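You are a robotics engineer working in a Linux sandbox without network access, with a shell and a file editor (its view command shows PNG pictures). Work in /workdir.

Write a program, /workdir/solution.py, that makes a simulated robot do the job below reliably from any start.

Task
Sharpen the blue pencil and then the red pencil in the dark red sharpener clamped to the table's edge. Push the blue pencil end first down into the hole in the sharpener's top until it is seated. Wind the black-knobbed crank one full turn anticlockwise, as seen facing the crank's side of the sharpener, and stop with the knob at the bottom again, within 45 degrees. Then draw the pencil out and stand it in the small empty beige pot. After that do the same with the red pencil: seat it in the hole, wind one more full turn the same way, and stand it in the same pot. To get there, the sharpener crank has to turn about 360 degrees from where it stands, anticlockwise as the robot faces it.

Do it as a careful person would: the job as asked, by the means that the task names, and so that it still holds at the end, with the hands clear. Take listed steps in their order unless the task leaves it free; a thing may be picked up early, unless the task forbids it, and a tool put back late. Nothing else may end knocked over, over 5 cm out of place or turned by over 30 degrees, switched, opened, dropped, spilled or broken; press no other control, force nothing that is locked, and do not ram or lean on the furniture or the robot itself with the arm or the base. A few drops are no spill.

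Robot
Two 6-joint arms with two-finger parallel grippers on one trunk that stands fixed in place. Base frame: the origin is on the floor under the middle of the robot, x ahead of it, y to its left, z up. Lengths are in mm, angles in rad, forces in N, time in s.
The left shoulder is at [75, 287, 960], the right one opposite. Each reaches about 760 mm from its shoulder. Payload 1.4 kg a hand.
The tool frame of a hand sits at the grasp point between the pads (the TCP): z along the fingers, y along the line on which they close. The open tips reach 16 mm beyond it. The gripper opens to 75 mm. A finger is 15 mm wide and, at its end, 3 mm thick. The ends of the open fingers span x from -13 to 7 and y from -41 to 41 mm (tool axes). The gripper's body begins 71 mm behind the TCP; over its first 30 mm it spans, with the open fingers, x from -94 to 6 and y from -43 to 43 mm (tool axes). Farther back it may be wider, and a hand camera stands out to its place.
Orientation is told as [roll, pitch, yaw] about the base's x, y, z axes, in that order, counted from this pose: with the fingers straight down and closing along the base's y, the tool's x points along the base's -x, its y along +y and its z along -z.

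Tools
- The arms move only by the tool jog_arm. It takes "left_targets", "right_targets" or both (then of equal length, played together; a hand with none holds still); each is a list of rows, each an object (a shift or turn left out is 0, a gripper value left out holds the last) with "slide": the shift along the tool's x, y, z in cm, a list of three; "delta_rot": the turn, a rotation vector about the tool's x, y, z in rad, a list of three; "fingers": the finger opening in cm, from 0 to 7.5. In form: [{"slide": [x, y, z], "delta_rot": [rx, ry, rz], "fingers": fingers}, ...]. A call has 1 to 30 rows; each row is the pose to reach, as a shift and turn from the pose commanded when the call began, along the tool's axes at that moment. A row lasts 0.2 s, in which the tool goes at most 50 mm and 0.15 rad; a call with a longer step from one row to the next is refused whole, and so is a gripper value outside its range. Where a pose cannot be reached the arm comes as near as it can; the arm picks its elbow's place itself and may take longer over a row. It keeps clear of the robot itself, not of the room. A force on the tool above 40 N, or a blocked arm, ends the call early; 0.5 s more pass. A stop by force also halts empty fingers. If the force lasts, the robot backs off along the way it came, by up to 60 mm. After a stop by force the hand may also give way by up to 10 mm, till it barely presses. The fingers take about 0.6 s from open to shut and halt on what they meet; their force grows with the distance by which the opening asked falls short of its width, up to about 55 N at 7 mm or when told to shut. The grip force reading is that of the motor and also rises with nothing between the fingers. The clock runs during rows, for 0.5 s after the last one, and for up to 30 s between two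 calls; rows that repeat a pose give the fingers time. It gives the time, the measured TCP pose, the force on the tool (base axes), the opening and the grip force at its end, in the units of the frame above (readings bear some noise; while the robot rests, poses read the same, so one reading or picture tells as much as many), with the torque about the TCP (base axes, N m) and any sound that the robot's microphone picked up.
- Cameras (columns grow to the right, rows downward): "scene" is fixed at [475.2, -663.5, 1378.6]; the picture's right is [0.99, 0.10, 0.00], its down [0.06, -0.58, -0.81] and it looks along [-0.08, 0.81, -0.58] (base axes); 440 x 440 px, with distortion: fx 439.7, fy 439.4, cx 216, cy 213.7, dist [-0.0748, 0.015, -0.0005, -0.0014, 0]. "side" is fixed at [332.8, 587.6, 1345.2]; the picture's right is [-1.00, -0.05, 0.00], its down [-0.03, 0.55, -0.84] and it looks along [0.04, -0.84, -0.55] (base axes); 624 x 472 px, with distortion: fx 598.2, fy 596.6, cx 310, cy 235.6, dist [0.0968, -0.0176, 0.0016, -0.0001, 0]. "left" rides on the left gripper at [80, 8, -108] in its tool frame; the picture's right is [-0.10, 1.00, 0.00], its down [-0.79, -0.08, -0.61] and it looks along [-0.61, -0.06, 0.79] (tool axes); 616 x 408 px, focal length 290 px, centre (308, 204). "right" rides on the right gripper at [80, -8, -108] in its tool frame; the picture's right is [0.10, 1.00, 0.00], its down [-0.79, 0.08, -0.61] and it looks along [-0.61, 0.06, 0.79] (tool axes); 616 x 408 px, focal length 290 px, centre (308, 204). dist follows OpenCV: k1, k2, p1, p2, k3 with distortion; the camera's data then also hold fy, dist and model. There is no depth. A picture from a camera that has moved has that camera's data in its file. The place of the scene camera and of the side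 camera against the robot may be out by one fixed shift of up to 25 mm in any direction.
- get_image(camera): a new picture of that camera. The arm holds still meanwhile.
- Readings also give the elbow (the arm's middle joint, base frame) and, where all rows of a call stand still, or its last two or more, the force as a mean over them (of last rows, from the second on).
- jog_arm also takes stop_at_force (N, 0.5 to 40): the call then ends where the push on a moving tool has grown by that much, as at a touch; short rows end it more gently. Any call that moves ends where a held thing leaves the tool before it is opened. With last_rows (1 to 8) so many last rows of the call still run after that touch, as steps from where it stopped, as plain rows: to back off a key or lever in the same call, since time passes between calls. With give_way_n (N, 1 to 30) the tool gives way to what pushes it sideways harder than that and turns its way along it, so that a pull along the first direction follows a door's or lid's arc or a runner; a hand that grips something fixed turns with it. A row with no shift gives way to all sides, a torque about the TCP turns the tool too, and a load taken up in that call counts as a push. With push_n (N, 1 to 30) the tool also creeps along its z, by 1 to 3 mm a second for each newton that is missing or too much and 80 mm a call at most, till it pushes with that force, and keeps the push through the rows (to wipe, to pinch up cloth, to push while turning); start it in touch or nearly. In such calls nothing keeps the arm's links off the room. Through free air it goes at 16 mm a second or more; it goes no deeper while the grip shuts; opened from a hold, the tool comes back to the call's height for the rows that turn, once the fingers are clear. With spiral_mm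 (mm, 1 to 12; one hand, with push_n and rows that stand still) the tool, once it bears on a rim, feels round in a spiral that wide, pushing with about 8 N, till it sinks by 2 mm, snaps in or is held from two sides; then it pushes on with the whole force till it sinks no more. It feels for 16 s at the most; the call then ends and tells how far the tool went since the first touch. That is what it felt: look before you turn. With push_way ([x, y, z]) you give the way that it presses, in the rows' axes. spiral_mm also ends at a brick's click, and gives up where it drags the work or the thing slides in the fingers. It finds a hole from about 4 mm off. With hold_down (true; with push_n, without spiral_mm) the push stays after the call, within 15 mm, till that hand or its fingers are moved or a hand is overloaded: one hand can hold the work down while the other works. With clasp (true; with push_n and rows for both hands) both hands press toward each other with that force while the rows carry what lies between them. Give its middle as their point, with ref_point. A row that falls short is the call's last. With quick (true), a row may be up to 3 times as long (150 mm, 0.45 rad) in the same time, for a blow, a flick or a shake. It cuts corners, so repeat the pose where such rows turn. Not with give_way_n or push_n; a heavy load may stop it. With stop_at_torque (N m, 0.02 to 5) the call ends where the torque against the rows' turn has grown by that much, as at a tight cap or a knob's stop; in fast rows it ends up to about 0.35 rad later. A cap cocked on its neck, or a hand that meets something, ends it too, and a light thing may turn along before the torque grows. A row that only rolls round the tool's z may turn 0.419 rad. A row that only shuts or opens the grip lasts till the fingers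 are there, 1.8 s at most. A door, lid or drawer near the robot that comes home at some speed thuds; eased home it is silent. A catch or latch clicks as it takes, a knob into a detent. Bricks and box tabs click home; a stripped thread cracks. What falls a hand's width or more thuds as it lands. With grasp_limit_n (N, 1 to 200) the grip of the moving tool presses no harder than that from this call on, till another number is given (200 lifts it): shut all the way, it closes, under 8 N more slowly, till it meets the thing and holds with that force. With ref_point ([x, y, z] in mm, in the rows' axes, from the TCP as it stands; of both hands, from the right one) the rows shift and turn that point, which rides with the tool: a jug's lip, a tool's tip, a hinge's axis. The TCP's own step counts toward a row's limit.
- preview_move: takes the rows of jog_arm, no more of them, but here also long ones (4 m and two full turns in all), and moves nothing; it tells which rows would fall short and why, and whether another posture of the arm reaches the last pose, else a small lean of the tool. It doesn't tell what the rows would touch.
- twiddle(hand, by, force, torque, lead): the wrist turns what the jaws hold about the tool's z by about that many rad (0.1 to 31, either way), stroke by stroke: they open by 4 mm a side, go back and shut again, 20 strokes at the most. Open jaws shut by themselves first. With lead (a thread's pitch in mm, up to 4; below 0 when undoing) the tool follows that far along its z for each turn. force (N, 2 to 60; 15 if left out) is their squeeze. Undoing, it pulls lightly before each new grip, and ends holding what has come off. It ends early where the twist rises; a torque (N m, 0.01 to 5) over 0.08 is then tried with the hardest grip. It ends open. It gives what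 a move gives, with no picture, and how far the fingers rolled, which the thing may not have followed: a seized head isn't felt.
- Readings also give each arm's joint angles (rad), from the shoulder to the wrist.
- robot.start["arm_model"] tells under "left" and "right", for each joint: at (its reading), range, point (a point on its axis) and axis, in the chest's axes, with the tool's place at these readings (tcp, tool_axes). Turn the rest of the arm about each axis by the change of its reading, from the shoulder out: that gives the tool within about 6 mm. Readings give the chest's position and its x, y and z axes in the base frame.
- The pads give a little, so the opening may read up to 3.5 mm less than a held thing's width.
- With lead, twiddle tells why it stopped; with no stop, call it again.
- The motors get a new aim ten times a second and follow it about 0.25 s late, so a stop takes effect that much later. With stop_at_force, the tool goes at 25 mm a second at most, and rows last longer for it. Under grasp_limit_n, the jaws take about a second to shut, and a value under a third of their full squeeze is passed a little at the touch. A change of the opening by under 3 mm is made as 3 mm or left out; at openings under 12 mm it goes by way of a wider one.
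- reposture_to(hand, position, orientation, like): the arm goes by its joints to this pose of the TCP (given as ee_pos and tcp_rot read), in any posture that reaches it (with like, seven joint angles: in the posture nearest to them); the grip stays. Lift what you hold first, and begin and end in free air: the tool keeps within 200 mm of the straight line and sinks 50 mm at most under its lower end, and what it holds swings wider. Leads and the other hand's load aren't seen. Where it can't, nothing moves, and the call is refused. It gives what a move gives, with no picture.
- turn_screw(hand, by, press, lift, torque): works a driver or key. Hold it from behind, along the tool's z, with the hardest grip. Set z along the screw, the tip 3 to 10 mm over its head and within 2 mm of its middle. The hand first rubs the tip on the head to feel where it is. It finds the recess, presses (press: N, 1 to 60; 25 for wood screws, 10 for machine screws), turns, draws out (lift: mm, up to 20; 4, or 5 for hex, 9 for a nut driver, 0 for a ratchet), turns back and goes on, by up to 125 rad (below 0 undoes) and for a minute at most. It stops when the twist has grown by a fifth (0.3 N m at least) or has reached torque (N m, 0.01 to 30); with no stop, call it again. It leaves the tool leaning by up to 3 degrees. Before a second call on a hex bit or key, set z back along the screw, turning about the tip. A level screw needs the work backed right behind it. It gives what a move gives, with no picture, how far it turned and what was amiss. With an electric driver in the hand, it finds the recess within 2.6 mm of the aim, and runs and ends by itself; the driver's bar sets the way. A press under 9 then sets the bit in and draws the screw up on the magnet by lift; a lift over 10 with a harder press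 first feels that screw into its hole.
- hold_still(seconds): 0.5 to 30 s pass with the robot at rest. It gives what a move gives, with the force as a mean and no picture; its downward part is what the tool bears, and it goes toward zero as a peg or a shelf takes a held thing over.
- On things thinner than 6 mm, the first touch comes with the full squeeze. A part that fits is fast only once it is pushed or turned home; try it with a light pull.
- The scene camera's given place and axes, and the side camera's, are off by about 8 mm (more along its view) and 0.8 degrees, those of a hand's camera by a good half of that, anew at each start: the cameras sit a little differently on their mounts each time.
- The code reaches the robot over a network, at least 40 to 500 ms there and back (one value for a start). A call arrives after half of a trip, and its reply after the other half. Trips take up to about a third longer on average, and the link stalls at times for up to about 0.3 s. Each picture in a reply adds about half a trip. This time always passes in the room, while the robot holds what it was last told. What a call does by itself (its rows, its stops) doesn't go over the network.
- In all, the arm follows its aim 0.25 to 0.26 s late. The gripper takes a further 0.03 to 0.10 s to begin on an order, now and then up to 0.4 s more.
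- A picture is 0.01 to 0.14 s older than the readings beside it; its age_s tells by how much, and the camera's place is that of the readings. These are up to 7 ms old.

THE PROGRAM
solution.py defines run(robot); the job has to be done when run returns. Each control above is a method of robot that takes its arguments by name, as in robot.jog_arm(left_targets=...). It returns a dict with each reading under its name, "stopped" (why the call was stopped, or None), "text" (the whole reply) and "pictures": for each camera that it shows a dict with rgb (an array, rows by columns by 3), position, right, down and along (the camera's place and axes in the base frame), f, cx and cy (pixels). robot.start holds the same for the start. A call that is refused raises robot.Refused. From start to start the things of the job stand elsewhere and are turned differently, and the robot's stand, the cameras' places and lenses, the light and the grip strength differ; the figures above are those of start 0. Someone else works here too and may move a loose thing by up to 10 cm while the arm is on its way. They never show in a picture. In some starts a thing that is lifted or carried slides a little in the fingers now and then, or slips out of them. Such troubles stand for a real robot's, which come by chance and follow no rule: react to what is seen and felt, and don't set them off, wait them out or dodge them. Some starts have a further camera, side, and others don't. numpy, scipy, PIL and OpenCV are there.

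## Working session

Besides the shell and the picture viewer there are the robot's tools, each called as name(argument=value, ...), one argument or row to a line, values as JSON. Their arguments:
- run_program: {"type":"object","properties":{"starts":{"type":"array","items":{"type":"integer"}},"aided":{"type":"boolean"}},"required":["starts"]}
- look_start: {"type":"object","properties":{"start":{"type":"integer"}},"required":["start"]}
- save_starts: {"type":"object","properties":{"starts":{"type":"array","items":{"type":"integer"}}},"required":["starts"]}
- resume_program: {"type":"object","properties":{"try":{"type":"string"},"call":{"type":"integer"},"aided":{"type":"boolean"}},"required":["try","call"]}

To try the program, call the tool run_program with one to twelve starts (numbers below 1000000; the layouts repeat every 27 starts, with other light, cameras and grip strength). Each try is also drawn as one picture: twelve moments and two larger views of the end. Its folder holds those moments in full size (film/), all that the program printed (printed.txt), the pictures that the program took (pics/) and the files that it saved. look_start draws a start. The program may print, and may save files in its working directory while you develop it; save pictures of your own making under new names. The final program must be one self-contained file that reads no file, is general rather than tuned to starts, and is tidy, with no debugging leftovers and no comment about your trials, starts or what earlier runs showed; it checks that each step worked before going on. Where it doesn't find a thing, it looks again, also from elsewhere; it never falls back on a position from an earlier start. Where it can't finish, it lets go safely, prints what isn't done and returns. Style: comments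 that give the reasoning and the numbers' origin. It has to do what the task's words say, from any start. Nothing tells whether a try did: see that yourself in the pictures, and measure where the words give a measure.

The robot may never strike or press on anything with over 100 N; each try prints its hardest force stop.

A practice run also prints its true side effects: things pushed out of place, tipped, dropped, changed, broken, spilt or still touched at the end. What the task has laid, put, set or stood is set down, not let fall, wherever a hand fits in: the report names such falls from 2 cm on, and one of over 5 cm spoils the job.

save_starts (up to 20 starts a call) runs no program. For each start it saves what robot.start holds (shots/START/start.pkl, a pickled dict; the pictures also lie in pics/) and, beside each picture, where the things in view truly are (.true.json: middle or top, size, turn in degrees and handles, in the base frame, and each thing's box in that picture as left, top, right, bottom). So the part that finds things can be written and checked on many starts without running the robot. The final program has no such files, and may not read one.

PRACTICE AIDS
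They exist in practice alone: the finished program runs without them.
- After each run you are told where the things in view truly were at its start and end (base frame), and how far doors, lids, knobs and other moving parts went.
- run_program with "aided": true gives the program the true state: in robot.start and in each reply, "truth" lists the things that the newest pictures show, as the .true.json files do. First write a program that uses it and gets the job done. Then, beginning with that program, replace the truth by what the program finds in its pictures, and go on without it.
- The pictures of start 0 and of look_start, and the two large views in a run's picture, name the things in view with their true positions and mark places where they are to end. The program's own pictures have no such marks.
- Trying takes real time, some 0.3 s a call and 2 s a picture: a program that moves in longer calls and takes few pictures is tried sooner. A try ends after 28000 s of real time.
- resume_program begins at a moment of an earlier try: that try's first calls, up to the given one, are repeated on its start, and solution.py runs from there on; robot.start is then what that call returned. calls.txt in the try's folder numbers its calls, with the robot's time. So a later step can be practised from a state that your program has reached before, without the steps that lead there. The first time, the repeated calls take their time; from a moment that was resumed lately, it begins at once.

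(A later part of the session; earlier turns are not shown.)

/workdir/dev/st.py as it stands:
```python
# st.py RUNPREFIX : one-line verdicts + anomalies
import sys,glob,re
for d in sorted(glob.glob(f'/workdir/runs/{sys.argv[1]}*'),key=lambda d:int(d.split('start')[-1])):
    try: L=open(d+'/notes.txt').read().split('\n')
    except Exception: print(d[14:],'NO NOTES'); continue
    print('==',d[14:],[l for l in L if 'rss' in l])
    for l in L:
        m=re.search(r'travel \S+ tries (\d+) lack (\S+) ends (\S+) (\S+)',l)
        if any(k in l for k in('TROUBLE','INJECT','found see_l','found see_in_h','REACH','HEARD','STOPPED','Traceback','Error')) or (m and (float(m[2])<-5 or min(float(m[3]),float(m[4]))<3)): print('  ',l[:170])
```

run_program(
  starts=[1108,1112,1113,1114,1115,1116,1117,1118,1119,1120,1121,1122],
  aided=true,
)

```text
start 1108: the program ran to its end; ended at 445 s after 320 calls; force stops 0; side effects: none; picture: runs/031_start1108/film.png
truly, at the start (base frame, mm): new colour pencil middle [449.0, 66.0, 753.0], turned -146.0 degrees; sharpener hole top [530.0, 125.0, 812.0], turned 180.0 degrees; sharpener crank middle [474.0, 125.0, 780.0], turned to 0.0 degrees (shut -7200.0, open 7200.0); brush pot middle [678.0, 41.0, 790.0], turned -1.0 degrees; new colour pencil middle [394.0, -33.0, 753.0], turned -59.0 degrees; ink pad lid middle [400.0, -200.0, 760.0], turned to 180.0 degrees (shut 0.0, open 180.0); shavings drawer middle [530.0, 119.0, 763.0], slid to 0.0 (shut 0.0, open 50.0); ink pad middle [475.0, -200.0, 756.0], turned 180.0 degrees; glue pump middle [620.0, -194.0, 916.0], slid to -0.0 (shut 0.0, open 13.0); glue pump bottle middle [620.0, -180.0, 817.0], turned 0.0 degrees; sponge middle [420.0, -400.0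, 766.0]
truly, at the end (base frame, mm): new colour pencil middle [697.0, 22.0, 843.0], turned -48.0 degrees; sharpener hole top [530.0, 125.0, 812.0], turned 180.0 degrees; sharpener crank middle [474.0, 124.0, 780.0], turned to 721.2 degrees (shut -7200.0, open 7200.0); brush pot middle [678.0, 41.0, 790.0], turned -1.0 degrees; new colour pencil middle [679.0, 67.0, 843.0], turned 28.0 degrees; ink pad lid middle [400.0, -200.0, 760.0], turned to 180.0 degrees (shut 0.0, open 180.0); glue pump middle [620.0, -194.0, 916.0], slid to -0.0 (shut 0.0, open 13.0); sponge middle [420.0, -400.0, 766.0]; ink pad middle [475.0, -200.0, 756.0], turned 180.0 degrees; shavings drawer middle [530.0, 119.0, 763.0], slid to 0.0 (shut 0.0, open 50.0); glue pump bottle middle [620.0, -180.0, 817.0], turned 0.0 degrees; rubber stamp middle [630.0, -420.0, 788.0], turned -170.0 degrees
truly, parts that move: sharpener crank turns from -7200 (shut) to 7200 (open) degrees: 0 at the start, 0 to 721.2 on the way, 721.2 at the end; ink pad lid turns from 0 (shut) to 180 (open) degrees: 180 at the start, 180 to 180 on the way, 180 at the end; shavings drawer slides from 0 (shut) to 50 (open) mm: 0 at the start, 0 to 0 on the way, 0 at the end; glue pump slides from 0 (shut) to 13 (open) mm: -0 at the start, -0 to -0 on the way, -0 at the end; dryer switch slides from 0 (shut) to 9 (open) mm: 0 at the start, 0 to 0 on the way, 0 at the end; glue gun trigger slides from 0 (shut) to 13 (open) mm: -0 at the start, -0 to -0 on the way, -0 at the end
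The blue pencil is sharpened and stands in the pot.
The red pencil is sharpened and stands in the pot.

start 1112: the program ran to its end; ended at 442 s after 320 calls; force stops 0; side effects: none; picture: runs/031_start1112/film.png
truly, at the start (base frame, mm): new colour pencil middle [399.0, -34.0, 753.0], turned -146.0 degrees; sharpener hole top [480.0, 25.0, 812.0], turned 180.0 degrees; sharpener crank middle [424.0, 25.0, 780.0], turned to 0.0 degrees (shut -7200.0, open 7200.0); brush pot middle [513.0, -116.0, 790.0], turned -98.0 degrees; new colour pencil middle [344.0, -133.0, 753.0], turned -59.0 degrees; ink pad lid middle [350.0, -300.0, 760.0], turned to 180.0 degrees (shut 0.0, open 180.0); glue pump middle [570.0, -294.0, 916.0], slid to -0.0 (shut 0.0, open 13.0); ink pad middle [425.0, -300.0, 756.0], turned 180.0 degrees; shavings drawer middle [480.0, 19.0, 763.0], slid to 0.0 (shut 0.0, open 50.0); glue pump bottle middle [570.0, -280.0, 817.0], turned 0.0 degrees; sponge middle [370.0, -500.0, 766.0]
truly, at the end (base frame, mm): new colour pencil middle [539.0, -118.0, 843.0], turned 42.0 degrees; sharpener hole top [480.0, 25.0, 812.0], turned 180.0 degrees; sharpener crank middle [424.0, 24.0, 780.0], turned to 721.9 degrees (shut -7200.0, open 7200.0); brush pot middle [513.0, -116.0, 790.0], turned -98.0 degrees; new colour pencil middle [514.0, -143.0, 843.0], turned 39.0 degrees; glue pump middle [570.0, -294.0, 916.0], slid to -0.0 (shut 0.0, open 13.0); ink pad lid middle [350.0, -300.0, 760.0], turned to 180.0 degrees (shut 0.0, open 180.0); ink pad middle [425.0, -300.0, 756.0], turned 180.0 degrees; glue pump bottle middle [570.0, -280.0, 817.0], turned 0.0 degrees; sponge middle [370.0, -500.0, 766.0]; shavings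 drawer middle [480.0, 19.0, 763.0], slid to 0.0 (shut 0.0, open 50.0); rubber stamp middle [580.0, -520.0, 788.0], turned -170.0 degrees
truly, parts that move: sharpener crank turns from -7200 (shut) to 7200 (open) degrees: 0 at the start, -2.5 to 721.9 on the way, 721.9 at the end; ink pad lid turns from 0 (shut) to 180 (open) degrees: 180 at the start, 180 to 180 on the way, 180 at the end; glue pump slides from 0 (shut) to 13 (open) mm: -0 at the start, -0 to -0 on the way, -0 at the end; shavings drawer slides from 0 (shut) to 50 (open) mm: 0 at the start, 0 to 0 on the way, 0 at the end; dryer switch slides from 0 (shut) to 9 (open) mm: 0 at the start, 0 to 0 on the way, 0 at the end
The blue pencil is sharpened and stands in the pot.
The red pencil is sharpened and stands in the pot.

start 1113: the program ran to its end; ended at 474 s after 325 calls; force stops 0; side effects: none; picture: runs/031_start1113/film.png
truly, at the start (base frame, mm): new colour pencil middle [399.0, 16.0, 753.0], turned -146.0 degrees; sharpener hole top [480.0, 75.0, 812.0], turned 180.0 degrees; sharpener crank middle [424.0, 75.0, 780.0], turned to 0.0 degrees (shut -7200.0, open 7200.0); brush pot middle [479.0, -19.0, 790.0], turned -53.0 degrees; new colour pencil middle [344.0, -83.0, 753.0], turned -59.0 degrees; ink pad lid middle [350.0, -250.0, 760.0], turned to 180.0 degrees (shut 0.0, open 180.0); shavings drawer middle [480.0, 69.0, 763.0], slid to 0.0 (shut 0.0, open 50.0); ink pad middle [425.0, -250.0, 756.0], turned 180.0 degrees; glue pump middle [570.0, -244.0, 916.0], slid to -0.0 (shut 0.0, open 13.0); glue pump bottle middle [570.0, -230.0, 817.0], turned 0.0 degrees
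truly, at the end (base frame, mm): new colour pencil middle [506.0, -21.0, 843.0], turned 48.0 degrees; sharpener hole top [480.0, 75.0, 812.0], turned 180.0 degrees; sharpener crank middle [424.0, 75.0, 780.0], turned to 720.3 degrees (shut -7200.0, open 7200.0); brush pot middle [479.0, -19.0, 790.0], turned -53.0 degrees; new colour pencil middle [479.0, 8.0, 843.0], turned 38.0 degrees; glue pump middle [570.0, -244.0, 916.0], slid to -0.0 (shut 0.0, open 13.0); ink pad lid middle [350.0, -250.0, 760.0], turned to 180.0 degrees (shut 0.0, open 180.0); ink pad middle [425.0, -250.0, 756.0], turned 180.0 degrees; glue pump bottle middle [570.0, -230.0, 817.0], turned 0.0 degrees; sponge middle [370.0, -450.0, 766.0]; shavings drawer middle [480.0, 69.0, 763.0], slid to 0.0 (shut 0.0, open 50.0); rubber stamp middle [580.0, -470.0, 788.0], turned -170.0 degrees
truly, parts that move: sharpener crank turns from -7200 (shut) to 7200 (open) degrees: 0 at the start, -0.2 to 720.4 on the way, 720.3 at the end; ink pad lid turns from 0 (shut) to 180 (open) degrees: 180 at the start, 180 to 180 on the way, 180 at the end; shavings drawer slides from 0 (shut) to 50 (open) mm: 0 at the start, 0 to 0 on the way, 0 at the end; glue pump slides from 0 (shut) to 13 (open) mm: -0 at the start, -0 to -0 on the way, -0 at the end; dryer switch slides from 0 (shut) to 9 (open) mm: 0 at the start, 0 to 0 on the way, 0 at the end
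The blue pencil is sharpened and stands in the pot.
The red pencil is sharpened and stands in the pot.

start 1114: the program ran to its end; ended at 543 s after 332 calls; force stops 0; side effects: none; picture: runs/031_start1114/film.png
truly, at the start (base frame, mm): new colour pencil middle [399.0, 16.0, 753.0], turned -146.0 degrees; sharpener hole top [480.0, 75.0, 812.0], turned -180.0 degrees; sharpener crank middle [424.0, 75.0, 780.0], turned to 0.0 degrees (shut -7200.0, open 7200.0); brush pot middle [599.0, 1.0, 790.0], turned -146.0 degrees; new colour pencil middle [344.0, -83.0, 753.0], turned -59.0 degrees; ink pad lid middle [350.0, -250.0, 760.0], turned to 180.0 degrees (shut 0.0, open 180.0); shavings drawer middle [480.0, 70.0, 763.0], slid to 0.0 (shut 0.0, open 50.0); ink pad middle [425.0, -250.0, 756.0], turned -180.0 degrees; glue pump middle [570.0, -244.0, 916.0], slid to -0.0 (shut 0.0, open 13.0); glue pump bottle middle [570.0, -230.0, 817.0], turned 0.0 degrees; sponge middle [370.0, -450.0, 766.0]
truly, at the end (base frame, mm): new colour pencil middle [617.0, -18.0, 843.0], turned -78.0 degrees; sharpener hole top [480.0, 75.0, 812.0], turned -180.0 degrees; sharpener crank middle [424.0, 75.0, 780.0], turned to 720.5 degrees (shut -7200.0, open 7200.0); brush pot middle [599.0, 1.0, 790.0], turned -146.0 degrees; new colour pencil middle [579.0, 19.0, 843.0], turned 41.0 degrees; glue pump middle [570.0, -244.0, 916.0], slid to -0.0 (shut 0.0, open 13.0); ink pad lid middle [350.0, -250.0, 760.0], turned to 180.0 degrees (shut 0.0, open 180.0); ink pad middle [425.0, -250.0, 756.0], turned -180.0 degrees; glue pump bottle middle [570.0, -230.0, 817.0], turned 0.0 degrees; sponge middle [370.0, -450.0, 766.0]; shavings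 drawer middle [480.0, 70.0, 763.0], slid to 0.0 (shut 0.0, open 50.0); rubber stamp middle [580.0, -470.0, 788.0], turned -170.0 degrees
truly, parts that move: sharpener crank turns from -7200 (shut) to 7200 (open) degrees: 0 at the start, 0 to 720.5 on the way, 720.5 at the end; ink pad lid turns from 0 (shut) to 180 (open) degrees: 180 at the start, 180 to 180 on the way, 180 at the end; shavings drawer slides from 0 (shut) to 50 (open) mm: 0 at the start, 0 to 0 on the way, 0 at the end; glue pump slides from 0 (shut) to 13 (open) mm: -0 at the start, -0 to -0 on the way, -0 at the end; dryer switch slides from 0 (shut) to 9 (open) mm: 0 at the start, 0 to 0 on the way, 0 at the end
Trying again: the blue pencil is not where it lay.
The blue pencil is sharpened and stands in the pot.
The red pencil is sharpened and stands in the pot.

start 1115: the program ran to its end; ended at 442 s after 321 calls; force stops 0; side effects: none; picture: runs/031_start1115/film.png
truly, at the start (base frame, mm): new colour pencil middle [399.0, 66.0, 753.0], turned -146.0 degrees; sharpener hole top [480.0, 125.0, 812.0], turned 180.0 degrees; sharpener crank middle [424.0, 125.0, 780.0], turned to 0.0 degrees (shut -7200.0, open 7200.0); brush pot middle [629.0, -39.0, 790.0], turned -71.0 degrees; new colour pencil middle [344.0, -33.0, 753.0], turned -59.0 degrees; ink pad lid middle [350.0, -200.0, 760.0], turned to 180.0 degrees (shut 0.0, open 180.0); shavings drawer middle [480.0, 119.0, 763.0], slid to 0.0 (shut 0.0, open 50.0); ink pad middle [425.0, -200.0, 756.0], turned 180.0 degrees; glue pump middle [570.0, -194.0, 916.0], slid to -0.0 (shut 0.0, open 13.0); glue pump bottle middle [570.0, -180.0, 817.0], turned 0.0 degrees; sponge middle [370.0, -400.0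, 766.0]
truly, at the end (base frame, mm): new colour pencil middle [630.0, -12.0, 843.0], turned -22.0 degrees; sharpener hole top [480.0, 125.0, 812.0], turned 180.0 degrees; sharpener crank middle [424.0, 125.0, 780.0], turned to 720.5 degrees (shut -7200.0, open 7200.0); brush pot middle [629.0, -39.0, 790.0], turned -71.0 degrees; new colour pencil middle [612.0, -59.0, 843.0], turned 68.0 degrees; glue pump middle [570.0, -194.0, 916.0], slid to -0.0 (shut 0.0, open 13.0); ink pad lid middle [350.0, -200.0, 760.0], turned to 180.0 degrees (shut 0.0, open 180.0); ink pad middle [425.0, -200.0, 756.0], turned 180.0 degrees; sponge middle [370.0, -400.0, 766.0]; glue pump bottle middle [570.0, -180.0, 817.0], turned 0.0 degrees; shavings drawer middle [480.0, 119.0, 763.0], slid to 0.0 (shut 0.0, open 50.0); rubber stamp middle [580.0, -420.0, 788.0], turned -170.0 degrees; plywood offcut middle [685.0, -400.0, 751.0], turned -94.0 degrees
truly, parts that move: sharpener crank turns from -7200 (shut) to 7200 (open) degrees: 0 at the start, 0 to 720.5 on the way, 720.5 at the end; ink pad lid turns from 0 (shut) to 180 (open) degrees: 180 at the start, 180 to 180 on the way, 180 at the end; shavings drawer slides from 0 (shut) to 50 (open) mm: 0 at the start, 0 to 0 on the way, 0 at the end; glue pump slides from 0 (shut) to 13 (open) mm: -0 at the start, -0 to -0 on the way, -0 at the end; dryer switch slides from 0 (shut) to 9 (open) mm: 0 at the start, 0 to 0 on the way, 0 at the end
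The blue pencil is sharpened and stands in the pot.
The red pencil is sharpened and stands in the pot.

start 1116: the program ran to its end; ended at 529 s after 321 calls; force stops 0; side effects: none; picture: runs/031_start1116/film.png
truly, at the start (base frame, mm): new colour pencil middle [399.0, 66.0, 753.0], turned -146.0 degrees; sharpener hole top [480.0, 125.0, 812.0], turned 180.0 degrees; sharpener crank middle [424.0, 125.0, 780.0], turned to 0.0 degrees (shut -7200.0, open 7200.0); brush pot middle [575.0, 12.0, 790.0], turned 45.0 degrees; new colour pencil middle [344.0, -33.0, 753.0], turned -59.0 degrees; ink pad lid middle [350.0, -200.0, 760.0], turned to 180.0 degrees (shut 0.0, open 180.0); ink pad middle [425.0, -200.0, 756.0], turned 180.0 degrees; shavings drawer middle [480.0, 119.0, 763.0], slid to 0.0 (shut 0.0, open 50.0); glue pump middle [570.0, -194.0, 916.0], slid to -0.0 (shut 0.0, open 13.0); glue pump bottle middle [570.0, -180.0, 817.0], turned 0.0 degrees; sponge middle [370.0, -400.0, 766.0]
truly, at the end (base frame, mm): new colour pencil middle [595.0, -6.0, 843.0], turned -49.0 degrees; sharpener hole top [480.0, 125.0, 812.0], turned 180.0 degrees; sharpener crank middle [424.0, 126.0, 780.0], turned to 717.7 degrees (shut -7200.0, open 7200.0); brush pot middle [575.0, 12.0, 790.0], turned 45.0 degrees; new colour pencil middle [575.0, 38.0, 843.0], turned 50.0 degrees; glue pump middle [570.0, -194.0, 916.0], slid to -0.0 (shut 0.0, open 13.0); ink pad lid middle [350.0, -200.0, 760.0], turned to 180.0 degrees (shut 0.0, open 180.0); ink pad middle [425.0, -200.0, 756.0], turned 180.0 degrees; sponge middle [370.0, -400.0, 766.0]; glue pump bottle middle [570.0, -180.0, 817.0], turned 0.0 degrees; shavings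 drawer middle [480.0, 119.0, 763.0], slid to 0.0 (shut 0.0, open 50.0); rubber stamp middle [580.0, -420.0, 788.0], turned -170.0 degrees; plywood offcut middle [685.0, -400.0, 751.0], turned -94.0 degrees
truly, parts that move: sharpener crank turns from -7200 (shut) to 7200 (open) degrees: 0 at the start, 0 to 717.7 on the way, 717.7 at the end; ink pad lid turns from 0 (shut) to 180 (open) degrees: 180 at the start, 180 to 180 on the way, 180 at the end; shavings drawer slides from 0 (shut) to 50 (open) mm: 0 at the start, 0 to 0 on the way, 0 at the end; glue pump slides from 0 (shut) to 13 (open) mm: -0 at the start, -0 to -0 on the way, -0 at the end; dryer switch slides from 0 (shut) to 9 (open) mm: 0 at the start, 0 to 0 on the way, 0 at the end
The blue pencil is sharpened and stands in the pot.
The red pencil is sharpened and stands in the pot.

start 1117: the program ran to its end; ended at 532 s after 397 calls; force stops 0; side effects: none; picture: runs/031_start1117/film.png
truly, at the start (base frame, mm): new colour pencil middle [399.0, 16.0, 753.0], turned -146.0 degrees; sharpener hole top [480.0, 75.0, 812.0], turned 180.0 degrees; sharpener crank middle [424.0, 75.0, 780.0], turned to 0.0 degrees (shut -7200.0, open 7200.0); brush pot middle [592.0, -110.0, 790.0], turned -72.0 degrees; new colour pencil middle [344.0, -83.0, 753.0], turned -59.0 degrees; ink pad lid middle [350.0, -250.0, 760.0], turned to 180.0 degrees (shut 0.0, open 180.0); ink pad middle [425.0, -250.0, 756.0], turned 180.0 degrees; shavings drawer middle [480.0, 69.0, 763.0], slid to 0.0 (shut 0.0, open 50.0); glue pump middle [570.0, -244.0, 916.0], slid to -0.0 (shut 0.0, open 13.0); glue pump bottle middle [570.0, -230.0, 817.0], turned 0.0 degrees; sponge middle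 [370.0, -450.0, 766.0]
truly, at the end (base frame, mm): new colour pencil middle [571.0, -93.0, 843.0], turned -58.0 degrees; sharpener hole top [480.0, 75.0, 812.0], turned 180.0 degrees; sharpener crank middle [424.0, 74.0, 780.0], turned to 721.7 degrees (shut -7200.0, open 7200.0); brush pot middle [592.0, -110.0, 790.0], turned -72.0 degrees; new colour pencil middle [610.0, -90.0, 843.0], turned -25.0 degrees; glue pump middle [570.0, -244.0, 916.0], slid to -0.0 (shut 0.0, open 13.0); ink pad lid middle [350.0, -250.0, 760.0], turned to 180.0 degrees (shut 0.0, open 180.0); ink pad middle [425.0, -250.0, 756.0], turned 180.0 degrees; glue pump bottle middle [570.0, -230.0, 817.0], turned 0.0 degrees; sponge middle [370.0, -450.0, 766.0]; shavings drawer middle [480.0, 69.0, 763.0], slid to 0.0 (shut 0.0, open 50.0); rubber stamp middle [580.0, -470.0, 788.0], turned -170.0 degrees
truly, parts that move: sharpener crank turns from -7200 (shut) to 7200 (open) degrees: 0 at the start, 0 to 721.7 on the way, 721.7 at the end; ink pad lid turns from 0 (shut) to 180 (open) degrees: 180 at the start, 180 to 180 on the way, 180 at the end; shavings drawer slides from 0 (shut) to 50 (open) mm: 0 at the start, 0 to 0 on the way, 0 at the end; glue pump slides from 0 (shut) to 13 (open) mm: -0 at the start, -0 to -0 on the way, -0 at the end; dryer switch slides from 0 (shut) to 9 (open) mm: 0 at the start, 0 to 0 on the way, 0 at the end
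Trying again: the pencil did not go down freely.
Trying again: the pencil did not go down freely.
Trying again: the pencil did not go down freely.
The blue pencil is sharpened and stands in the pot.
The red pencil is sharpened and stands in the pot.

start 1118: the program ran to its end; ended at 483 s after 321 calls; force stops 0; side effects: none; picture: runs/031_start1118/film.png
truly, at the start (base frame, mm): new colour pencil middle [399.0, -34.0, 753.0], turned -146.0 degrees; sharpener hole top [480.0, 25.0, 812.0], turned 180.0 degrees; sharpener crank middle [424.0, 25.0, 780.0], turned to 0.0 degrees (shut -7200.0, open 7200.0); brush pot middle [577.0, -185.0, 790.0], turned 2.0 degrees; new colour pencil middle [344.0, -133.0, 753.0], turned -59.0 degrees; ink pad lid middle [350.0, -300.0, 760.0], turned to 180.0 degrees (shut 0.0, open 180.0); glue pump middle [570.0, -294.0, 916.0], slid to -0.0 (shut 0.0, open 13.0); ink pad middle [425.0, -300.0, 756.0], turned 180.0 degrees; shavings drawer middle [480.0, 19.0, 763.0], slid to 0.0 (shut 0.0, open 50.0); glue pump bottle middle [570.0, -280.0, 817.0], turned 0.0 degrees; sponge middle [370.0, -500.0, 766.0]
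truly, at the end (base frame, mm): new colour pencil middle [580.0, -159.0, 843.0], turned -110.0 degrees; sharpener hole top [480.0, 25.0, 812.0], turned 180.0 degrees; sharpener crank middle [424.0, 26.0, 780.0], turned to 718.2 degrees (shut -7200.0, open 7200.0); brush pot middle [577.0, -185.0, 790.0], turned 2.0 degrees; new colour pencil middle [550.0, -186.0, 842.0], turned 21.0 degrees; glue pump middle [570.0, -294.0, 916.0], slid to -0.0 (shut 0.0, open 13.0); ink pad lid middle [350.0, -300.0, 760.0], turned to 180.0 degrees (shut 0.0, open 180.0); ink pad middle [425.0, -300.0, 756.0], turned 180.0 degrees; glue pump bottle middle [570.0, -280.0, 817.0], turned 0.0 degrees; sponge middle [370.0, -500.0, 766.0]; shavings drawer middle [480.0, 19.0, 763.0], slid to 0.0 (shut 0.0, open 50.0); rubber stamp middle [580.0, -520.0, 788.0], turned -170.0 degrees
truly, parts that move: sharpener crank turns from -7200 (shut) to 7200 (open) degrees: 0 at the start, 0 to 718.2 on the way, 718.2 at the end; ink pad lid turns from 0 (shut) to 180 (open) degrees: 180 at the start, 180 to 180 on the way, 180 at the end; glue pump slides from 0 (shut) to 13 (open) mm: -0 at the start, -0 to -0 on the way, -0 at the end; shavings drawer slides from 0 (shut) to 50 (open) mm: 0 at the start, 0 to 0 on the way, 0 at the end; dryer switch slides from 0 (shut) to 9 (open) mm: 0 at the start, 0 to 0 on the way, 0 at the end
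The blue pencil is sharpened and stands in the pot.
The red pencil is sharpened and stands in the pot.

start 1119: the program ran to its end; ended at 439 s after 319 calls; force stops 0; side effects: none; picture: runs/031_start1119/film.png
truly, at the start (base frame, mm): new colour pencil middle [399.0, 66.0, 753.0], turned -146.0 degrees; sharpener hole top [480.0, 125.0, 812.0], turned 180.0 degrees; sharpener crank middle [424.0, 125.0, 780.0], turned to 0.0 degrees (shut -7200.0, open 7200.0); brush pot middle [628.0, 23.0, 790.0], turned 42.0 degrees; new colour pencil middle [344.0, -33.0, 753.0], turned -59.0 degrees; ink pad lid middle [350.0, -200.0, 760.0], turned to 180.0 degrees (shut 0.0, open 180.0); shavings drawer middle [480.0, 119.0, 763.0], slid to 0.0 (shut 0.0, open 50.0); ink pad middle [425.0, -200.0, 756.0], turned 180.0 degrees; glue pump middle [570.0, -194.0, 916.0], slid to -0.0 (shut 0.0, open 13.0); glue pump bottle middle [570.0, -180.0, 817.0], turned 0.0 degrees; sponge middle [370.0, -400.0, 766.0]
truly, at the end (base frame, mm): new colour pencil middle [655.0, 23.0, 843.0], turned -54.0 degrees; sharpener hole top [480.0, 125.0, 812.0], turned 180.0 degrees; sharpener crank middle [424.0, 124.0, 780.0], turned to 721.1 degrees (shut -7200.0, open 7200.0); brush pot middle [628.0, 23.0, 790.0], turned 43.0 degrees; new colour pencil middle [601.0, 20.0, 841.0], turned 65.0 degrees; glue pump middle [570.0, -194.0, 916.0], slid to -0.0 (shut 0.0, open 13.0); ink pad lid middle [350.0, -200.0, 760.0], turned to 180.0 degrees (shut 0.0, open 180.0); ink pad middle [425.0, -200.0, 756.0], turned 180.0 degrees; sponge middle [370.0, -400.0, 766.0]; glue pump bottle middle [570.0, -180.0, 817.0], turned 0.0 degrees; shavings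 drawer middle [480.0, 119.0, 763.0], slid to 0.0 (shut 0.0, open 50.0); rubber stamp middle [580.0, -420.0, 788.0], turned -170.0 degrees; plywood offcut middle [685.0, -400.0, 751.0], turned -94.0 degrees
truly, parts that move: sharpener crank turns from -7200 (shut) to 7200 (open) degrees: 0 at the start, 0 to 721.1 on the way, 721.1 at the end; ink pad lid turns from 0 (shut) to 180 (open) degrees: 180 at the start, 180 to 180 on the way, 180 at the end; shavings drawer slides from 0 (shut) to 50 (open) mm: 0 at the start, 0 to 0 on the way, 0 at the end; glue pump slides from 0 (shut) to 13 (open) mm: -0 at the start, -0 to -0 on the way, -0 at the end; dryer switch slides from 0 (shut) to 9 (open) mm: 0 at the start, 0 to 0 on the way, 0 at the end; glue gun trigger slides from 0 (shut) to 13 (open) mm: -0 at the start, -0 to -0 on the way, -0 at the end
The blue pencil is sharpened and stands in the pot.
The red pencil is sharpened and stands in the pot.

start 1120: the program ran to its end; ended at 456 s after 321 calls; force stops 0; side effects: none; picture: runs/031_start1120/film.png
truly, at the start (base frame, mm): new colour pencil middle [399.0, 16.0, 753.0], turned -146.0 degrees; sharpener hole top [480.0, 75.0, 812.0], turned 180.0 degrees; sharpener crank middle [424.0, 75.0, 780.0], turned to 0.0 degrees (shut -7200.0, open 7200.0); brush pot middle [469.0, -103.0, 790.0], turned 120.0 degrees; new colour pencil middle [344.0, -83.0, 753.0], turned -59.0 degrees; ink pad lid middle [350.0, -250.0, 760.0], turned to 180.0 degrees (shut 0.0, open 180.0); shavings drawer middle [480.0, 69.0, 763.0], slid to 0.0 (shut 0.0, open 50.0); ink pad middle [425.0, -250.0, 756.0], turned 180.0 degrees; glue pump middle [570.0, -244.0, 916.0], slid to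 -0.0 (shut 0.0, open 13.0); glue pump bottle middle [570.0, -230.0, 817.0], turned 0.0 degrees
truly, at the end (base frame, mm): new colour pencil middle [489.0, -85.0, 843.0], turned -88.0 degrees; sharpener hole top [480.0, 75.0, 812.0], turned 180.0 degrees; sharpener crank middle [424.0, 75.0, 780.0], turned to 720.3 degrees (shut -7200.0, open 7200.0); brush pot middle [469.0, -103.0, 790.0], turned 120.0 degrees; new colour pencil middle [450.0, -123.0, 842.0], turned 56.0 degrees; glue pump middle [570.0, -244.0, 916.0], slid to -0.0 (shut 0.0, open 13.0); ink pad lid middle [350.0, -250.0, 760.0], turned to 180.0 degrees (shut 0.0, open 180.0); ink pad middle [425.0, -250.0, 756.0], turned 180.0 degrees; glue pump bottle middle [570.0, -230.0, 817.0], turned 0.0 degrees; sponge middle [370.0, -450.0, 766.0]; shavings drawer middle [480.0, 69.0, 763.0], slid to 0.0 (shut 0.0, open 50.0); rubber stamp middle [580.0, -470.0, 788.0], turned -170.0 degrees
truly, parts that move: sharpener crank turns from -7200 (shut) to 7200 (open) degrees: 0 at the start, 0 to 720.3 on the way, 720.3 at the end; ink pad lid turns from 0 (shut) to 180 (open) degrees: 180 at the start, 180 to 180 on the way, 180 at the end; shavings drawer slides from 0 (shut) to 50 (open) mm: 0 at the start, 0 to 0 on the way, 0 at the end; glue pump slides from 0 (shut) to 13 (open) mm: -0 at the start, -0 to -0 on the way, -0 at the end; dryer switch slides from 0 (shut) to 9 (open) mm: 0 at the start, 0 to 0 on the way, 0 at the end
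The blue pencil is sharpened and stands in the pot.
The red pencil is sharpened and stands in the pot.

start 1121: the program ran to its end; ended at 608 s after 320 calls; force stops 0; side effects: none; picture: runs/031_start1121/film.png
truly, at the start (base frame, mm): new colour pencil middle [399.0, 16.0, 753.0], turned -146.0 degrees; sharpener hole top [480.0, 75.0, 812.0], turned -180.0 degrees; sharpener crank middle [424.0, 75.0, 780.0], turned to 0.0 degrees (shut -7200.0, open 7200.0); brush pot middle [618.0, -75.0, 790.0], turned -123.0 degrees; new colour pencil middle [344.0, -83.0, 753.0], turned -59.0 degrees; ink pad lid middle [350.0, -250.0, 760.0], turned to 180.0 degrees (shut 0.0, open 180.0); shavings drawer middle [480.0, 70.0, 763.0], slid to 0.0 (shut 0.0, open 50.0); ink pad middle [425.0, -250.0, 756.0], turned -180.0 degrees; glue pump middle [570.0, -244.0, 916.0], slid to -0.0 (shut 0.0, open 13.0); glue pump bottle middle [570.0, -230.0, 817.0], turned 0.0 degrees; sponge middle [370.0, -450.0, 766.0]
truly, at the end (base frame, mm): new colour pencil middle [638.0, -58.0, 843.0], turned -71.0 degrees; sharpener hole top [480.0, 75.0, 812.0], turned -180.0 degrees; sharpener crank middle [424.0, 75.0, 780.0], turned to 719.9 degrees (shut -7200.0, open 7200.0); brush pot middle [618.0, -75.0, 790.0], turned -123.0 degrees; new colour pencil middle [599.0, -55.0, 842.0], turned 1.0 degrees; glue pump middle [570.0, -244.0, 916.0], slid to -0.0 (shut 0.0, open 13.0); ink pad lid middle [350.0, -250.0, 760.0], turned to 180.0 degrees (shut 0.0, open 180.0); ink pad middle [425.0, -250.0, 756.0], turned -180.0 degrees; glue pump bottle middle [570.0, -230.0, 817.0], turned 0.0 degrees; sponge middle [370.0, -450.0, 766.0]; shavings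 drawer middle [480.0, 70.0, 763.0], slid to 0.0 (shut 0.0, open 50.0); rubber stamp middle [580.0, -470.0, 788.0], turned -170.0 degrees
truly, parts that move: sharpener crank turns from -7200 (shut) to 7200 (open) degrees: 0 at the start, 0 to 719.9 on the way, 719.9 at the end; ink pad lid turns from 0 (shut) to 180 (open) degrees: 180 at the start, 180 to 180 on the way, 180 at the end; shavings drawer slides from 0 (shut) to 50 (open) mm: 0 at the start, 0 to 0 on the way, 0 at the end; glue pump slides from 0 (shut) to 13 (open) mm: -0 at the start, -0 to -0 on the way, -0 at the end; dryer switch slides from 0 (shut) to 9 (open) mm: 0 at the start, 0 to 0 on the way, 0 at the end; glue gun trigger slides from 0 (shut) to 13 (open) mm: -0 at the start, -0 to -0 on the way, -0 at the end
The blue pencil is sharpened and stands in the pot.
The red pencil is sharpened and stands in the pot.

start 1122: the program ran to its end; ended at 559 s after 319 calls; force stops 0; side effects: none; picture: runs/031_start1122/film.png
truly, at the start (base frame, mm): new colour pencil middle [399.0, -34.0, 753.0], turned -146.0 degrees; sharpener hole top [480.0, 25.0, 812.0], turned 180.0 degrees; sharpener crank middle [424.0, 25.0, 780.0], turned to 0.0 degrees (shut -7200.0, open 7200.0); brush pot middle [561.0, -168.0, 790.0], turned 169.0 degrees; new colour pencil middle [344.0, -133.0, 753.0], turned -59.0 degrees; ink pad lid middle [350.0, -300.0, 760.0], turned to 180.0 degrees (shut 0.0, open 180.0); glue pump middle [570.0, -294.0, 916.0], slid to -0.0 (shut 0.0, open 13.0); ink pad middle [425.0, -300.0, 756.0], turned 180.0 degrees; shavings drawer middle [480.0, 19.0, 763.0], slid to 0.0 (shut 0.0, open 50.0); glue pump bottle middle [570.0, -280.0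, 817.0], turned 0.0 degrees; sponge middle [370.0, -500.0, 766.0]
truly, at the end (base frame, mm): new colour pencil middle [560.0, -141.0, 842.0], turned 27.0 degrees; sharpener hole top [480.0, 25.0, 812.0], turned 180.0 degrees; sharpener crank middle [424.0, 25.0, 780.0], turned to 720.6 degrees (shut -7200.0, open 7200.0); brush pot middle [561.0, -168.0, 790.0], turned 169.0 degrees; new colour pencil middle [587.0, -167.0, 843.0], turned 20.0 degrees; glue pump middle [570.0, -294.0, 916.0], slid to -0.0 (shut 0.0, open 13.0); ink pad lid middle [350.0, -300.0, 760.0], turned to 180.0 degrees (shut 0.0, open 180.0); ink pad middle [425.0, -300.0, 756.0], turned 180.0 degrees; glue pump bottle middle [570.0, -280.0, 817.0], turned 0.0 degrees; sponge middle [370.0, -500.0, 766.0]; shavings drawer middle [480.0, 19.0, 763.0], slid to 0.0 (shut 0.0, open 50.0); rubber stamp middle [580.0, -520.0, 788.0], turned -170.0 degrees
truly, parts that move: sharpener crank turns from -7200 (shut) to 7200 (open) degrees: 0 at the start, 0 to 720.6 on the way, 720.6 at the end; ink pad lid turns from 0 (shut) to 180 (open) degrees: 180 at the start, 180 to 180 on the way, 180 at the end; glue pump slides from 0 (shut) to 13 (open) mm: -0 at the start, -0 to -0 on the way, -0 at the end; shavings drawer slides from 0 (shut) to 50 (open) mm: 0 at the start, 0 to 0 on the way, 0 at the end; dryer switch slides from 0 (shut) to 9 (open) mm: 0 at the start, 0 to 0 on the way, 0 at the end
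The blue pencil is sharpened and stands in the pot.
The red pencil is sharpened and stands in the pot.
```

```bash
cd /workdir/dev; python3 st.py 031 | grep -v "^==" ; python3 mouth2.py "031*" | head -9; cd ../runs; grep -E "survey|leave|held|est-truth|down |release|standing|TROUBLE|watch|grip [0-9]\.[0-9] " 031_start1117/notes.txt | cut -c1-150 | awk '{a[NR]=$0} /TROUBLE/{if(!f)f=NR; l=NR} END{print a[1]; for(i=f-32;i<=l+36;i++) print a[i]}'
```

```text
   309 travel left tries 0 lack -0.12 ends -11.7 108.7 length 329.4
   14 TROUBLE the blue pencil is not where it lay 
   20 found see_lying [359.2 109.6 753.0 367.3 -65.2 752.9]
   322 travel left tries 0 lack 0.00 ends -12.6 78.7 length 413.6
   46 TROUBLE the pencil did not go down freely 
   71 TROUBLE the pencil did not go down freely 
   247 TROUBLE the pencil did not go down freely 
   9 travel left tries 1 lack 0.00 ends 65.0 -0.71 length 339.4
   22 travel right tries 0 lack 0.00 ends -0.36 25.2 length 128.0
   309 travel left tries 1 lack 0.00 ends -2.94 83.5 length 376.8
24
true centre at 11                  mean [-0.5  -0.46] sd [0.91 0.76] max [2. 2.]
est-true centre at 11              mean [0.09 0.3 ] sd [0.42 0.47] max [0.8 1. ]
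  (along, across heading)          mean [0.26 0.16] sd [0.39 0.5 ] max [0.99 1.18]
est-true z at 11                   mean [-1.27] sd [0.8] max [3.1]
est-true z at -22                  mean [-1.41] sd [0.77] max [2.6]
true centre at -22                 mean [-0.25 -0.38] sd [1.05 0.75] max [3. 2.]
est-true centre at -22             mean [0.05 0.17] sd [0.6  0.38] max [1.55 0.9 ]
tip change in hand at 11           mean [ 0.2  -0.25 -0.21] sd [0.62 0.54 0.28] max [1.5 1.4 0.9]
8 survey 750.7 [491.5 64.9 850.1] [-66.0 3.0 -76.5] [595.3 -123.5 829.9] {blue:[[405.3 98.2 753.9] [410.8 -76.7 753.8]] red:[[297.3 -19.1 754.3] [404.







8 survey 750.7 [491.5 64.9 850.1] [-66.0 3.0 -76.5] [595.3 -123.5 829.9] {blue:[[405.3 98.2 753.9] [410.8 -76.7 753.8]] red:[[297.3 -19.1 754.3] [404.
19 down [-0.5 -0.1 0.4] [0.7 -0.7 1.8]
20 down [-0.2 -0.1 0.3] [-1.0 1.7 3.4]
21 grip 6.5 59.2 [111.5 3.3 12.2 -63.4 3.4 13.7]
22 leave 1.00 [[491.5 64.9 812.1] [0.0 0.0 1.0] -60.0]
24 watch right 50.0 50.0 1.00 70
26 watch right -5.0 10.0 1.00 55
29 held [0.5 -4.0 -0.1 0.5 -4.8 -0.8] tip [487.0 61.8 908.9] top [-0.1 0.9 175.0]
29    est-truth [-0.6 0.4 -1.7] tilt 180 z [911.0 1086.0]
31    down 26 [0.7 1.0 -1.0] lag 4.0 [2.9 1.0 -1.0] 6.5
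32    down 20 [0.4 0.9 1.3] lag 5.3 [0.7 -0.4 2.4] 6.5
34 held [0.5 0.1 -0.4 0.5 0.2 -0.1] tip [491.8 66.2 870.9] top [-0.9 -0.4 175.0]
34    est-truth [-1.1 0.1 -2.7] tilt 179 z [873.0 1049.0]
35    down 15 [-1.2 0.6 -1.1] lag 4.2 [0.0 -0.4 2.2] 6.5
36    down 11 [-0.8 0.5 -1.8] lag 2.40 [-0.9 0.2 2.2] 6.5
38 held [0.5 0.2 -0.8 0.5 0.4 -0.7] tip [490.5 66.2 858.8] top [0.4 -0.7 175.0]
38    est-truth [-1.8 -0.1 -3.8] tilt 179 z [862.0 1037.0]
39    down 7 [-1.1 0.9 -1.0] lag 1.38 [-0.5 1.6 2.3] 6.5
40    down 3 [-1.1 0.4 -1.5] lag -0.17 [-3.0 2.0 1.4] 6.5
42 held [0.5 0.1 -0.6 0.5 0.3 -0.6] tip [490.2 65.9 851.1] top [1.9 -0.9 175.0]
42    est-truth [-2.4 0.6 -3.5] tilt 180 z [855.0 1030.0]
43    down -1 [-1.0 0.7 -0.4] lag -0.50 [-2.9 2.7 1.8] 6.5
44    down -6 [1.0 -0.8 2.3] lag 1.74 [-1.7 0.9 2.2] 6.5
45    down -14 [7.0 -2.3 9.5] lag 11.0 [-1.0 1.1 4.1] 6.5
46    down -22 [9.5 -3.4 17.1] lag 27.3 [-0.7 -0.1 6.9] 6.5
46 TROUBLE the pencil did not go down freely 
47 leave 1.00 [[491.5 64.9 812.1] [0.0 0.0 1.0] -70.0]
49 watch right 40.0 50.0 0.82 69
51 watch right -15.0 20.0 1.00 58
54 held [0.5 0.7 2.0 0.5 0.5 2.4] tip [491.0 63.3 897.3] top [1.4 -0.9 175.0]
54    est-truth [0.2 0.9 -4.3] tilt 180 z [901.0 1076.0]
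56    down 26 [0.2 0.1 -0.8] lag 4.2 [-0.4 -0.4 3.1] 6.5
57    down 20 [-0.2 0.4 0.1] lag 4.3 [-0.9 -1.1 2.0] 6.5
59 held [0.5 -0.1 0.4 0.5 -0.3 -0.1] tip [491.4 65.0 869.7] top [-3.6 1.1 175.0]
59    est-truth [0.1 0.6 -4.9] tilt 178 z [874.0 1049.0]
60    down 15 [-0.1 0.3 0.3] lag 4.5 [-0.3 -0.1 1.9] 6.5
61    down 11 [0.0 0.5 -0.2] lag 4.3 [-0.3 -0.6 2.2] 6.5
63 held [0.5 -0.1 0.1 0.5 -0.3 -0.1] tip [491.4 65.3 860.4] top [-3.8 1.2 175.0]
63    est-truth [0.0 1.0 -5.3] tilt 178 z [865.0 1041.0]
64    down 7 [-0.0 -0.1 -0.4] lag 3.9 [-0.2 -0.5 2.2] 6.5
65    down 3 [0.4 -0.2 1.2] lag 5.0 [0.8 -0.3 2.3] 6.5
67 held [-3.5 -0.1 -0.5 -3.5 -0.2 -0.4] tip [491.5 65.2 857.8] top [-4.1 1.2 174.9]
67    est-truth [-1.0 0.9 -1.9] tilt 178 z [859.0 1034.0]
68    down -1 [0.3 0.3 -0.3] lag 4.7 [0.0 0.0 3.3] 6.5
69    down -6 [2.1 -0.2 3.7] lag 8.3 [-0.5 -0.1 2.7] 6.5
70    down -14 [4.8 -1.7 11.6] lag 19.5 [-2.7 -0.3 5.0] 6.5
71    down -22 [5.9 -3.6 19.1] lag 37.8 [-3.7 0.2 9.2] 6.5
71 TROUBLE the pencil did not go down freely 
72 leave 1.00 [[491.5 64.9 812.1] [0.0 0.0 1.0] -60.0]
74 watch right 50.0 60.0 0.92 73
76 watch right -5.0 10.0 1.00 55
79 held [0.5 0.9 -3.0 0.5 1.6 0.5] tip [490.9 68.5 902.6] top [2.8 -2.1 175.0]
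79    est-truth [-0.2 0.5 -2.1] tilt 179 z [905.0 1080.0]
81    down 26 [1.4 -0.1 0.8] lag 4.5 [-0.4 0.5 3.9] 6.5
82    down 20 [-0.4 0.2 -0.7] lag 3.7 [0.9 0.4 1.9] 6.5
84 held [0.5 0.1 -0.2 0.5 0.0 0.4] tip [491.0 65.3 868.9] top [-0.7 -1.2 175.0]
84    est-truth [0.1 0.8 -2.7] tilt 179 z [871.0 1047.0]
85    down 15 [-0.2 -0.1 0.4] lag 4.1 [-1.3 0.8 2.9] 6.5
86    down 11 [0.4 -0.1 -0.6] lag 3.6 [0.4 1.3 1.9] 6.5
88 held [0.5 0.0 -0.2 0.5 0.1 -0.2] tip [491.8 64.9 860.0] top [-0.3 -1.3 175.0]
88    est-truth [0.2 0.4 -3.6] tilt 179 z [863.0 1038.0]
89    down 7 [-0.8 0.4 0.4] lag 3.9 [-2.7 1.2 3.2] 6.5
90    down 3 [-0.9 -0.1 -0.8] lag 3.2 [-0.5 1.1 1.3] 6.5
92 held [0.5 0.1 -0.1 0.5 0.1 -0.1] tip [490.6 64.9 851.8] top [0.1 -1.3 175.0]
92    est-truth [-0.9 0.4 -3.8] tilt 179 z [855.0 1031.0]
93    down -1 [-0.5 -0.1 -1.0] lag 2.25 [-2.3 0.9 1.9] 6.5
94    down -6 [-0.1 -0.5 0.2] lag 2.39 [0.3 0.7 3.1] 6.5
95    down -14 [0.4 -0.5 1.4] lag 3.8 [0.5 0.2 1.8] 6.5
96    down -22 [0.5 -0.4 -0.7] lag 3.1 [0.1 -0.3 1.6] 6.5
98 held [-3.5 -0.1 1.0 -3.5 -0.0 0.8] tip [492.3 63.7 830.9] top [0.4 -0.7 175.0]
98    est-truth [0.0 0.5 -0.7] tilt 179 z [832.0 1007.0]
99    down -30 [0.3 -0.7 0.9] lag 4.0 [0.9 0.2 3.0] 6.5
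100    down -38.0 [-0.0 -0.8 -0.1] lag 3.9 [-1.0 -0.4 3.8] 6.5
101    down -44.0 [1.2 -1.2 5.0] lag 8.7 [-0.7 0.9 5.6] 6.5
102    down -44.0 [2.1 -1.5 5.0] lag 13.6 [-3.1 1.3 5.1] 6.5
108 standing [2.9 -0.6 -39.0] [3.3 -0.7] [4.8 -1.0 136.0]
108    est-truth [1.8 1.2 -0.5] tilt 180 z [812.0 987.0]
181 grip 6.1 58.7 [133.2 0.2 39.6 -35.3 -1.7 -7.6]
182 leave 1.00 [[586.1 -114.3 755.9] [-0.1 0.1 1.0] -30.0]
183 watch right 80.0 50.0 1.00 71
185 watch right 25.0 20.0 1.00 59
188 held [8.2 -1.9 -1.5 8.2 -1.8 -1.5] tip [581.5 -111.4 868.0] top [-17.3 16.6 173.3]
188    est-truth [-6.7 -2.0 -1.4] tilt 172 z [869.0 1044.0]
190    down 88.0 [2.2 -2.2 6.4] lag 6.5 [-3.3 3.0 0.7] 5.8
191    down 78.0 [2.1 -2.0 2.0] lag 8.3 [0.9 0.5 1.8] 5.8
192    down 66.0 [2.0 -1.9 0.5] lag 8.8 [1.4 0.4 1.6] 5.8
193    down 50 [0.2 -1.8 0.3] lag 9.1 [3.5 -2.6 1.7] 5.8
194    down 35 [-0.1 -0.9 -1.1] lag 8.0 [-3.3 3.1 2.9] 5.8
197 held [0.4 0.9 0.4 0.4 0.3 0.4] tip [586.8 -114.6 789.3] top [-18.3 17.8 173.1]
197    est-truth [-5.9 -2.6 -1.2] tilt 171 z [790.0 964.0]
198    down 20 [1.0 -0.1 -0.3] lag 7.6 [-1.6 1.3 2.4] 5.8
199    down 10 [0.7 1.2 0.7] lag 8.3 [-3.8 2.3 3.2] 5.8
200    down 4 [0.0 0.5 -0.5] lag 7.8 [-1.1 1.1 3.5] 5.8
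201    down 0 [0.0 0.1 0.2] lag 7.9 [-1.5 1.1 2.4] 5.8
202    down -3 [0.9 -0.6 1.4] lag 9.2 [-1.2 0.3 3.0] 5.8
203    down -6 [2.6 -1.7 4.5] lag 13.3 [1.4 -0.9 2.1] 5.8
204 release
209 standing [-7.4 6.6 -72.0] [-18.3 16.4] [-33.4 29.9 99.5]
209    est-truth [-6.8 -2.2 0.5] tilt 169 z [756.0 929.0]
220 down [-0.9 -0.4 1.9] [-0.5 -0.9 1.0]
221 down [-0.1 0.2 0.1] [-1.5 -2.9 4.3]
222 grip 6.5 59.2 [95.6 3.6 31.8 -76.5 2.6 0.4]
223 leave 1.00 [[491.5 64.9 812.1] [0.0 0.0 1.0] 40.0]
224 watch left -70.0 -70.0 1.00 22
227 watch left -15.0 -20.0 1.00 43
230 held [2.7 4.9 -0.8 2.7 6.3 -0.9] tip [485.5 66.3 904.2] top [-1.7 1.4 175.0]
230    est-truth [0.1 1.1 -1.5] tilt 1 z [906.0 1081.0]
232    down 26 [0.8 0.7 1.0] lag 5.7 [-0.3 -0.5 2.9] 6.5
233    down 20 [-0.3 -0.9 -0.6] lag 5.0 [-0.5 -0.1 1.6] 6.5
235 held [0.5 0.0 -0.0 0.5 0.2 0.2] tip [491.1 64.0 869.0] top [0.2 0.3 175.0]
235    est-truth [-0.3 0.3 -1.6] tilt 0 z [871.0 1046.0]
236    down 15 [0.4 -0.3 0.2] lag 5.2 [-0.2 0.0 3.3] 6.5
237    down 11 [-0.2 0.3 0.3] lag 5.4 [1.3 0.0 2.4] 6.5
239 held [0.6 -0.6 -0.5 0.5 -0.2 -0.2] tip [491.2 64.4 860.9] top [-0.1 0.6 175.0]
239    est-truth [-1.4 0.8 -1.7] tilt 0 z [863.0 1038.0]
240    down 7 [0.6 -0.0 -0.3] lag 5.1 [-0.7 0.8 2.5] 6.5
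241    down 3 [-0.7 -0.3 -0.5] lag 4.5 [-0.2 -0.2 2.4] 6.5
243 held [0.5 -0.4 0.1 0.5 -0.1 0.1] tip [491.1 64.4 852.1] top [0.0 0.8 175.0]
243    est-truth [-1.4 0.9 -2.5] tilt 0 z [855.0 1030.0]
244    down -1 [0.8 0.0 0.7] lag 5.2 [-0.2 1.2 1.9] 6.5
245    down -6 [1.1 1.1 3.0] lag 8.1 [-0.4 0.1 3.3] 6.5
246    down -14 [4.7 4.0 10.8] lag 18.4 [-0.5 -0.5 3.1] 6.5
247    down -22 [7.5 6.3 18.3] lag 35.6 [-1.7 -1.2 5.8] 6.5
247 TROUBLE the pencil did not go down freely 
248 leave 1.00 [[491.5 64.9 812.1] [0.0 0.0 1.0] 60.0]
250 watch left -50.0 -50.0 1.00 30
252 watch left 5.0 0.00 0.73 51
255 held [0.2 0.4 1.5 0.2 -0.0 1.5] tip [489.0 66.1 895.2] top [3.8 1.1 175.0]
255    est-truth [-0.6 -0.2 -3.5] tilt 1 z [898.0 1073.0]
257    down 26 [-0.8 -0.5 1.3] lag 5.8 [-0.1 0.4 1.5] 6.5
258    down 20 [-0.1 0.1 -0.4] lag 5.4 [1.6 1.6 2.5] 6.5
260 held [-2.4 -0.0 -0.6 -2.5 0.1 -0.2] tip [491.3 64.8 872.2] top [-3.4 -1.7 175.0]
260    est-truth [-0.9 0.1 -1.4] tilt 1 z [873.0 1048.0]
261    down 15 [0.7 0.1 -0.2] lag 5.2 [-0.5 1.1 1.9] 6.5
262    down 11 [0.0 0.1 0.0] lag 5.1 [-0.4 -0.1 1.8] 6.5
264 held [0.6 -0.1 -0.3 0.5 -0.0 -0.1] tip [491.4 64.6 860.6] top [-3.3 -1.5 175.0]
264    est-truth [-0.8 1.0 -2.0] tilt 1 z [862.0 1037.0]
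265    down 7 [0.6 -0.1 0.8] lag 5.9 [-0.6 0.5 2.2] 6.5
266    down 3 [-0.0 -0.1 -0.1] lag 5.7 [1.0 1.8 2.7] 6.5
268 held [0.5 -0.1 -0.1 0.5 -0.1 -0.2] tip [491.4 64.6 852.5] top [-3.5 -1.6 175.0]
268    est-truth [-0.8 1.0 -1.1] tilt 1 z [854.0 1029.0]
269    down -1 [-1.0 -0.2 -1.0] lag 4.7 [-1.2 -1.7 2.0] 6.5
270    down -6 [0.1 0.0 0.8] lag 5.4 [-0.3 0.1 2.3] 6.5
271    down -14 [0.3 0.5 -0.1] lag 5.2 [-0.3 -0.1 1.9] 6.5
272    down -22 [0.4 0.3 1.0] lag 6.1 [-0.1 0.8 3.2] 6.5
274 held [-0.5 0.0 0.0 -0.5 0.0 -0.0] tip [491.9 65.3 829.6] top [-3.9 -1.9 174.9]
274    est-truth [-1.5 0.4 -2.0] tilt 2 z [831.0 1006.0]
275    down -30 [-0.2 -0.0 -0.7] lag 5.3 [1.4 1.2 1.9] 6.5
276    down -38.0 [-0.1 0.2 0.4] lag 5.6 [-0.3 0.5 2.2] 6.5
277    down -44.0 [0.7 1.4 4.7] lag 10.0 [-0.9 -0.7 3.1] 6.5
278    down -44.0 [1.0 2.2 4.3] lag 14.1 [-2.2 -1.2 4.4] 6.5
284 standing [0.9 0.8 -36.0] [1.4 0.9] [3.2 1.3 139.0]
284    est-truth [0.0 0.0 2.5] tilt 0 z [812.0 987.0]
359 grip 6.5 58.9 [134.1 -2.8 2.7 -40.8 0.9 0.1]
360 leave 0.41 [[605.3 -114.3 755.9] [0.1 0.1 1.0] -80.0]
361 watch right 30.0 30.0 1.00 62
364 watch right -25.0 0.00 1.00 50
367 held [6.5 -6.5 -1.6 6.5 -3.9 -0.3] tip [600.5 -115.8 881.2] top [16.2 17.7 173.4]
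367    est-truth [-5.0 -1.9 -0.2] tilt 7 z [880.0 1055.0]
369    down 88.0 [-2.5 0.7 -1.7] lag 7.5 [-3.4 2.4 1.9] 6.5
```

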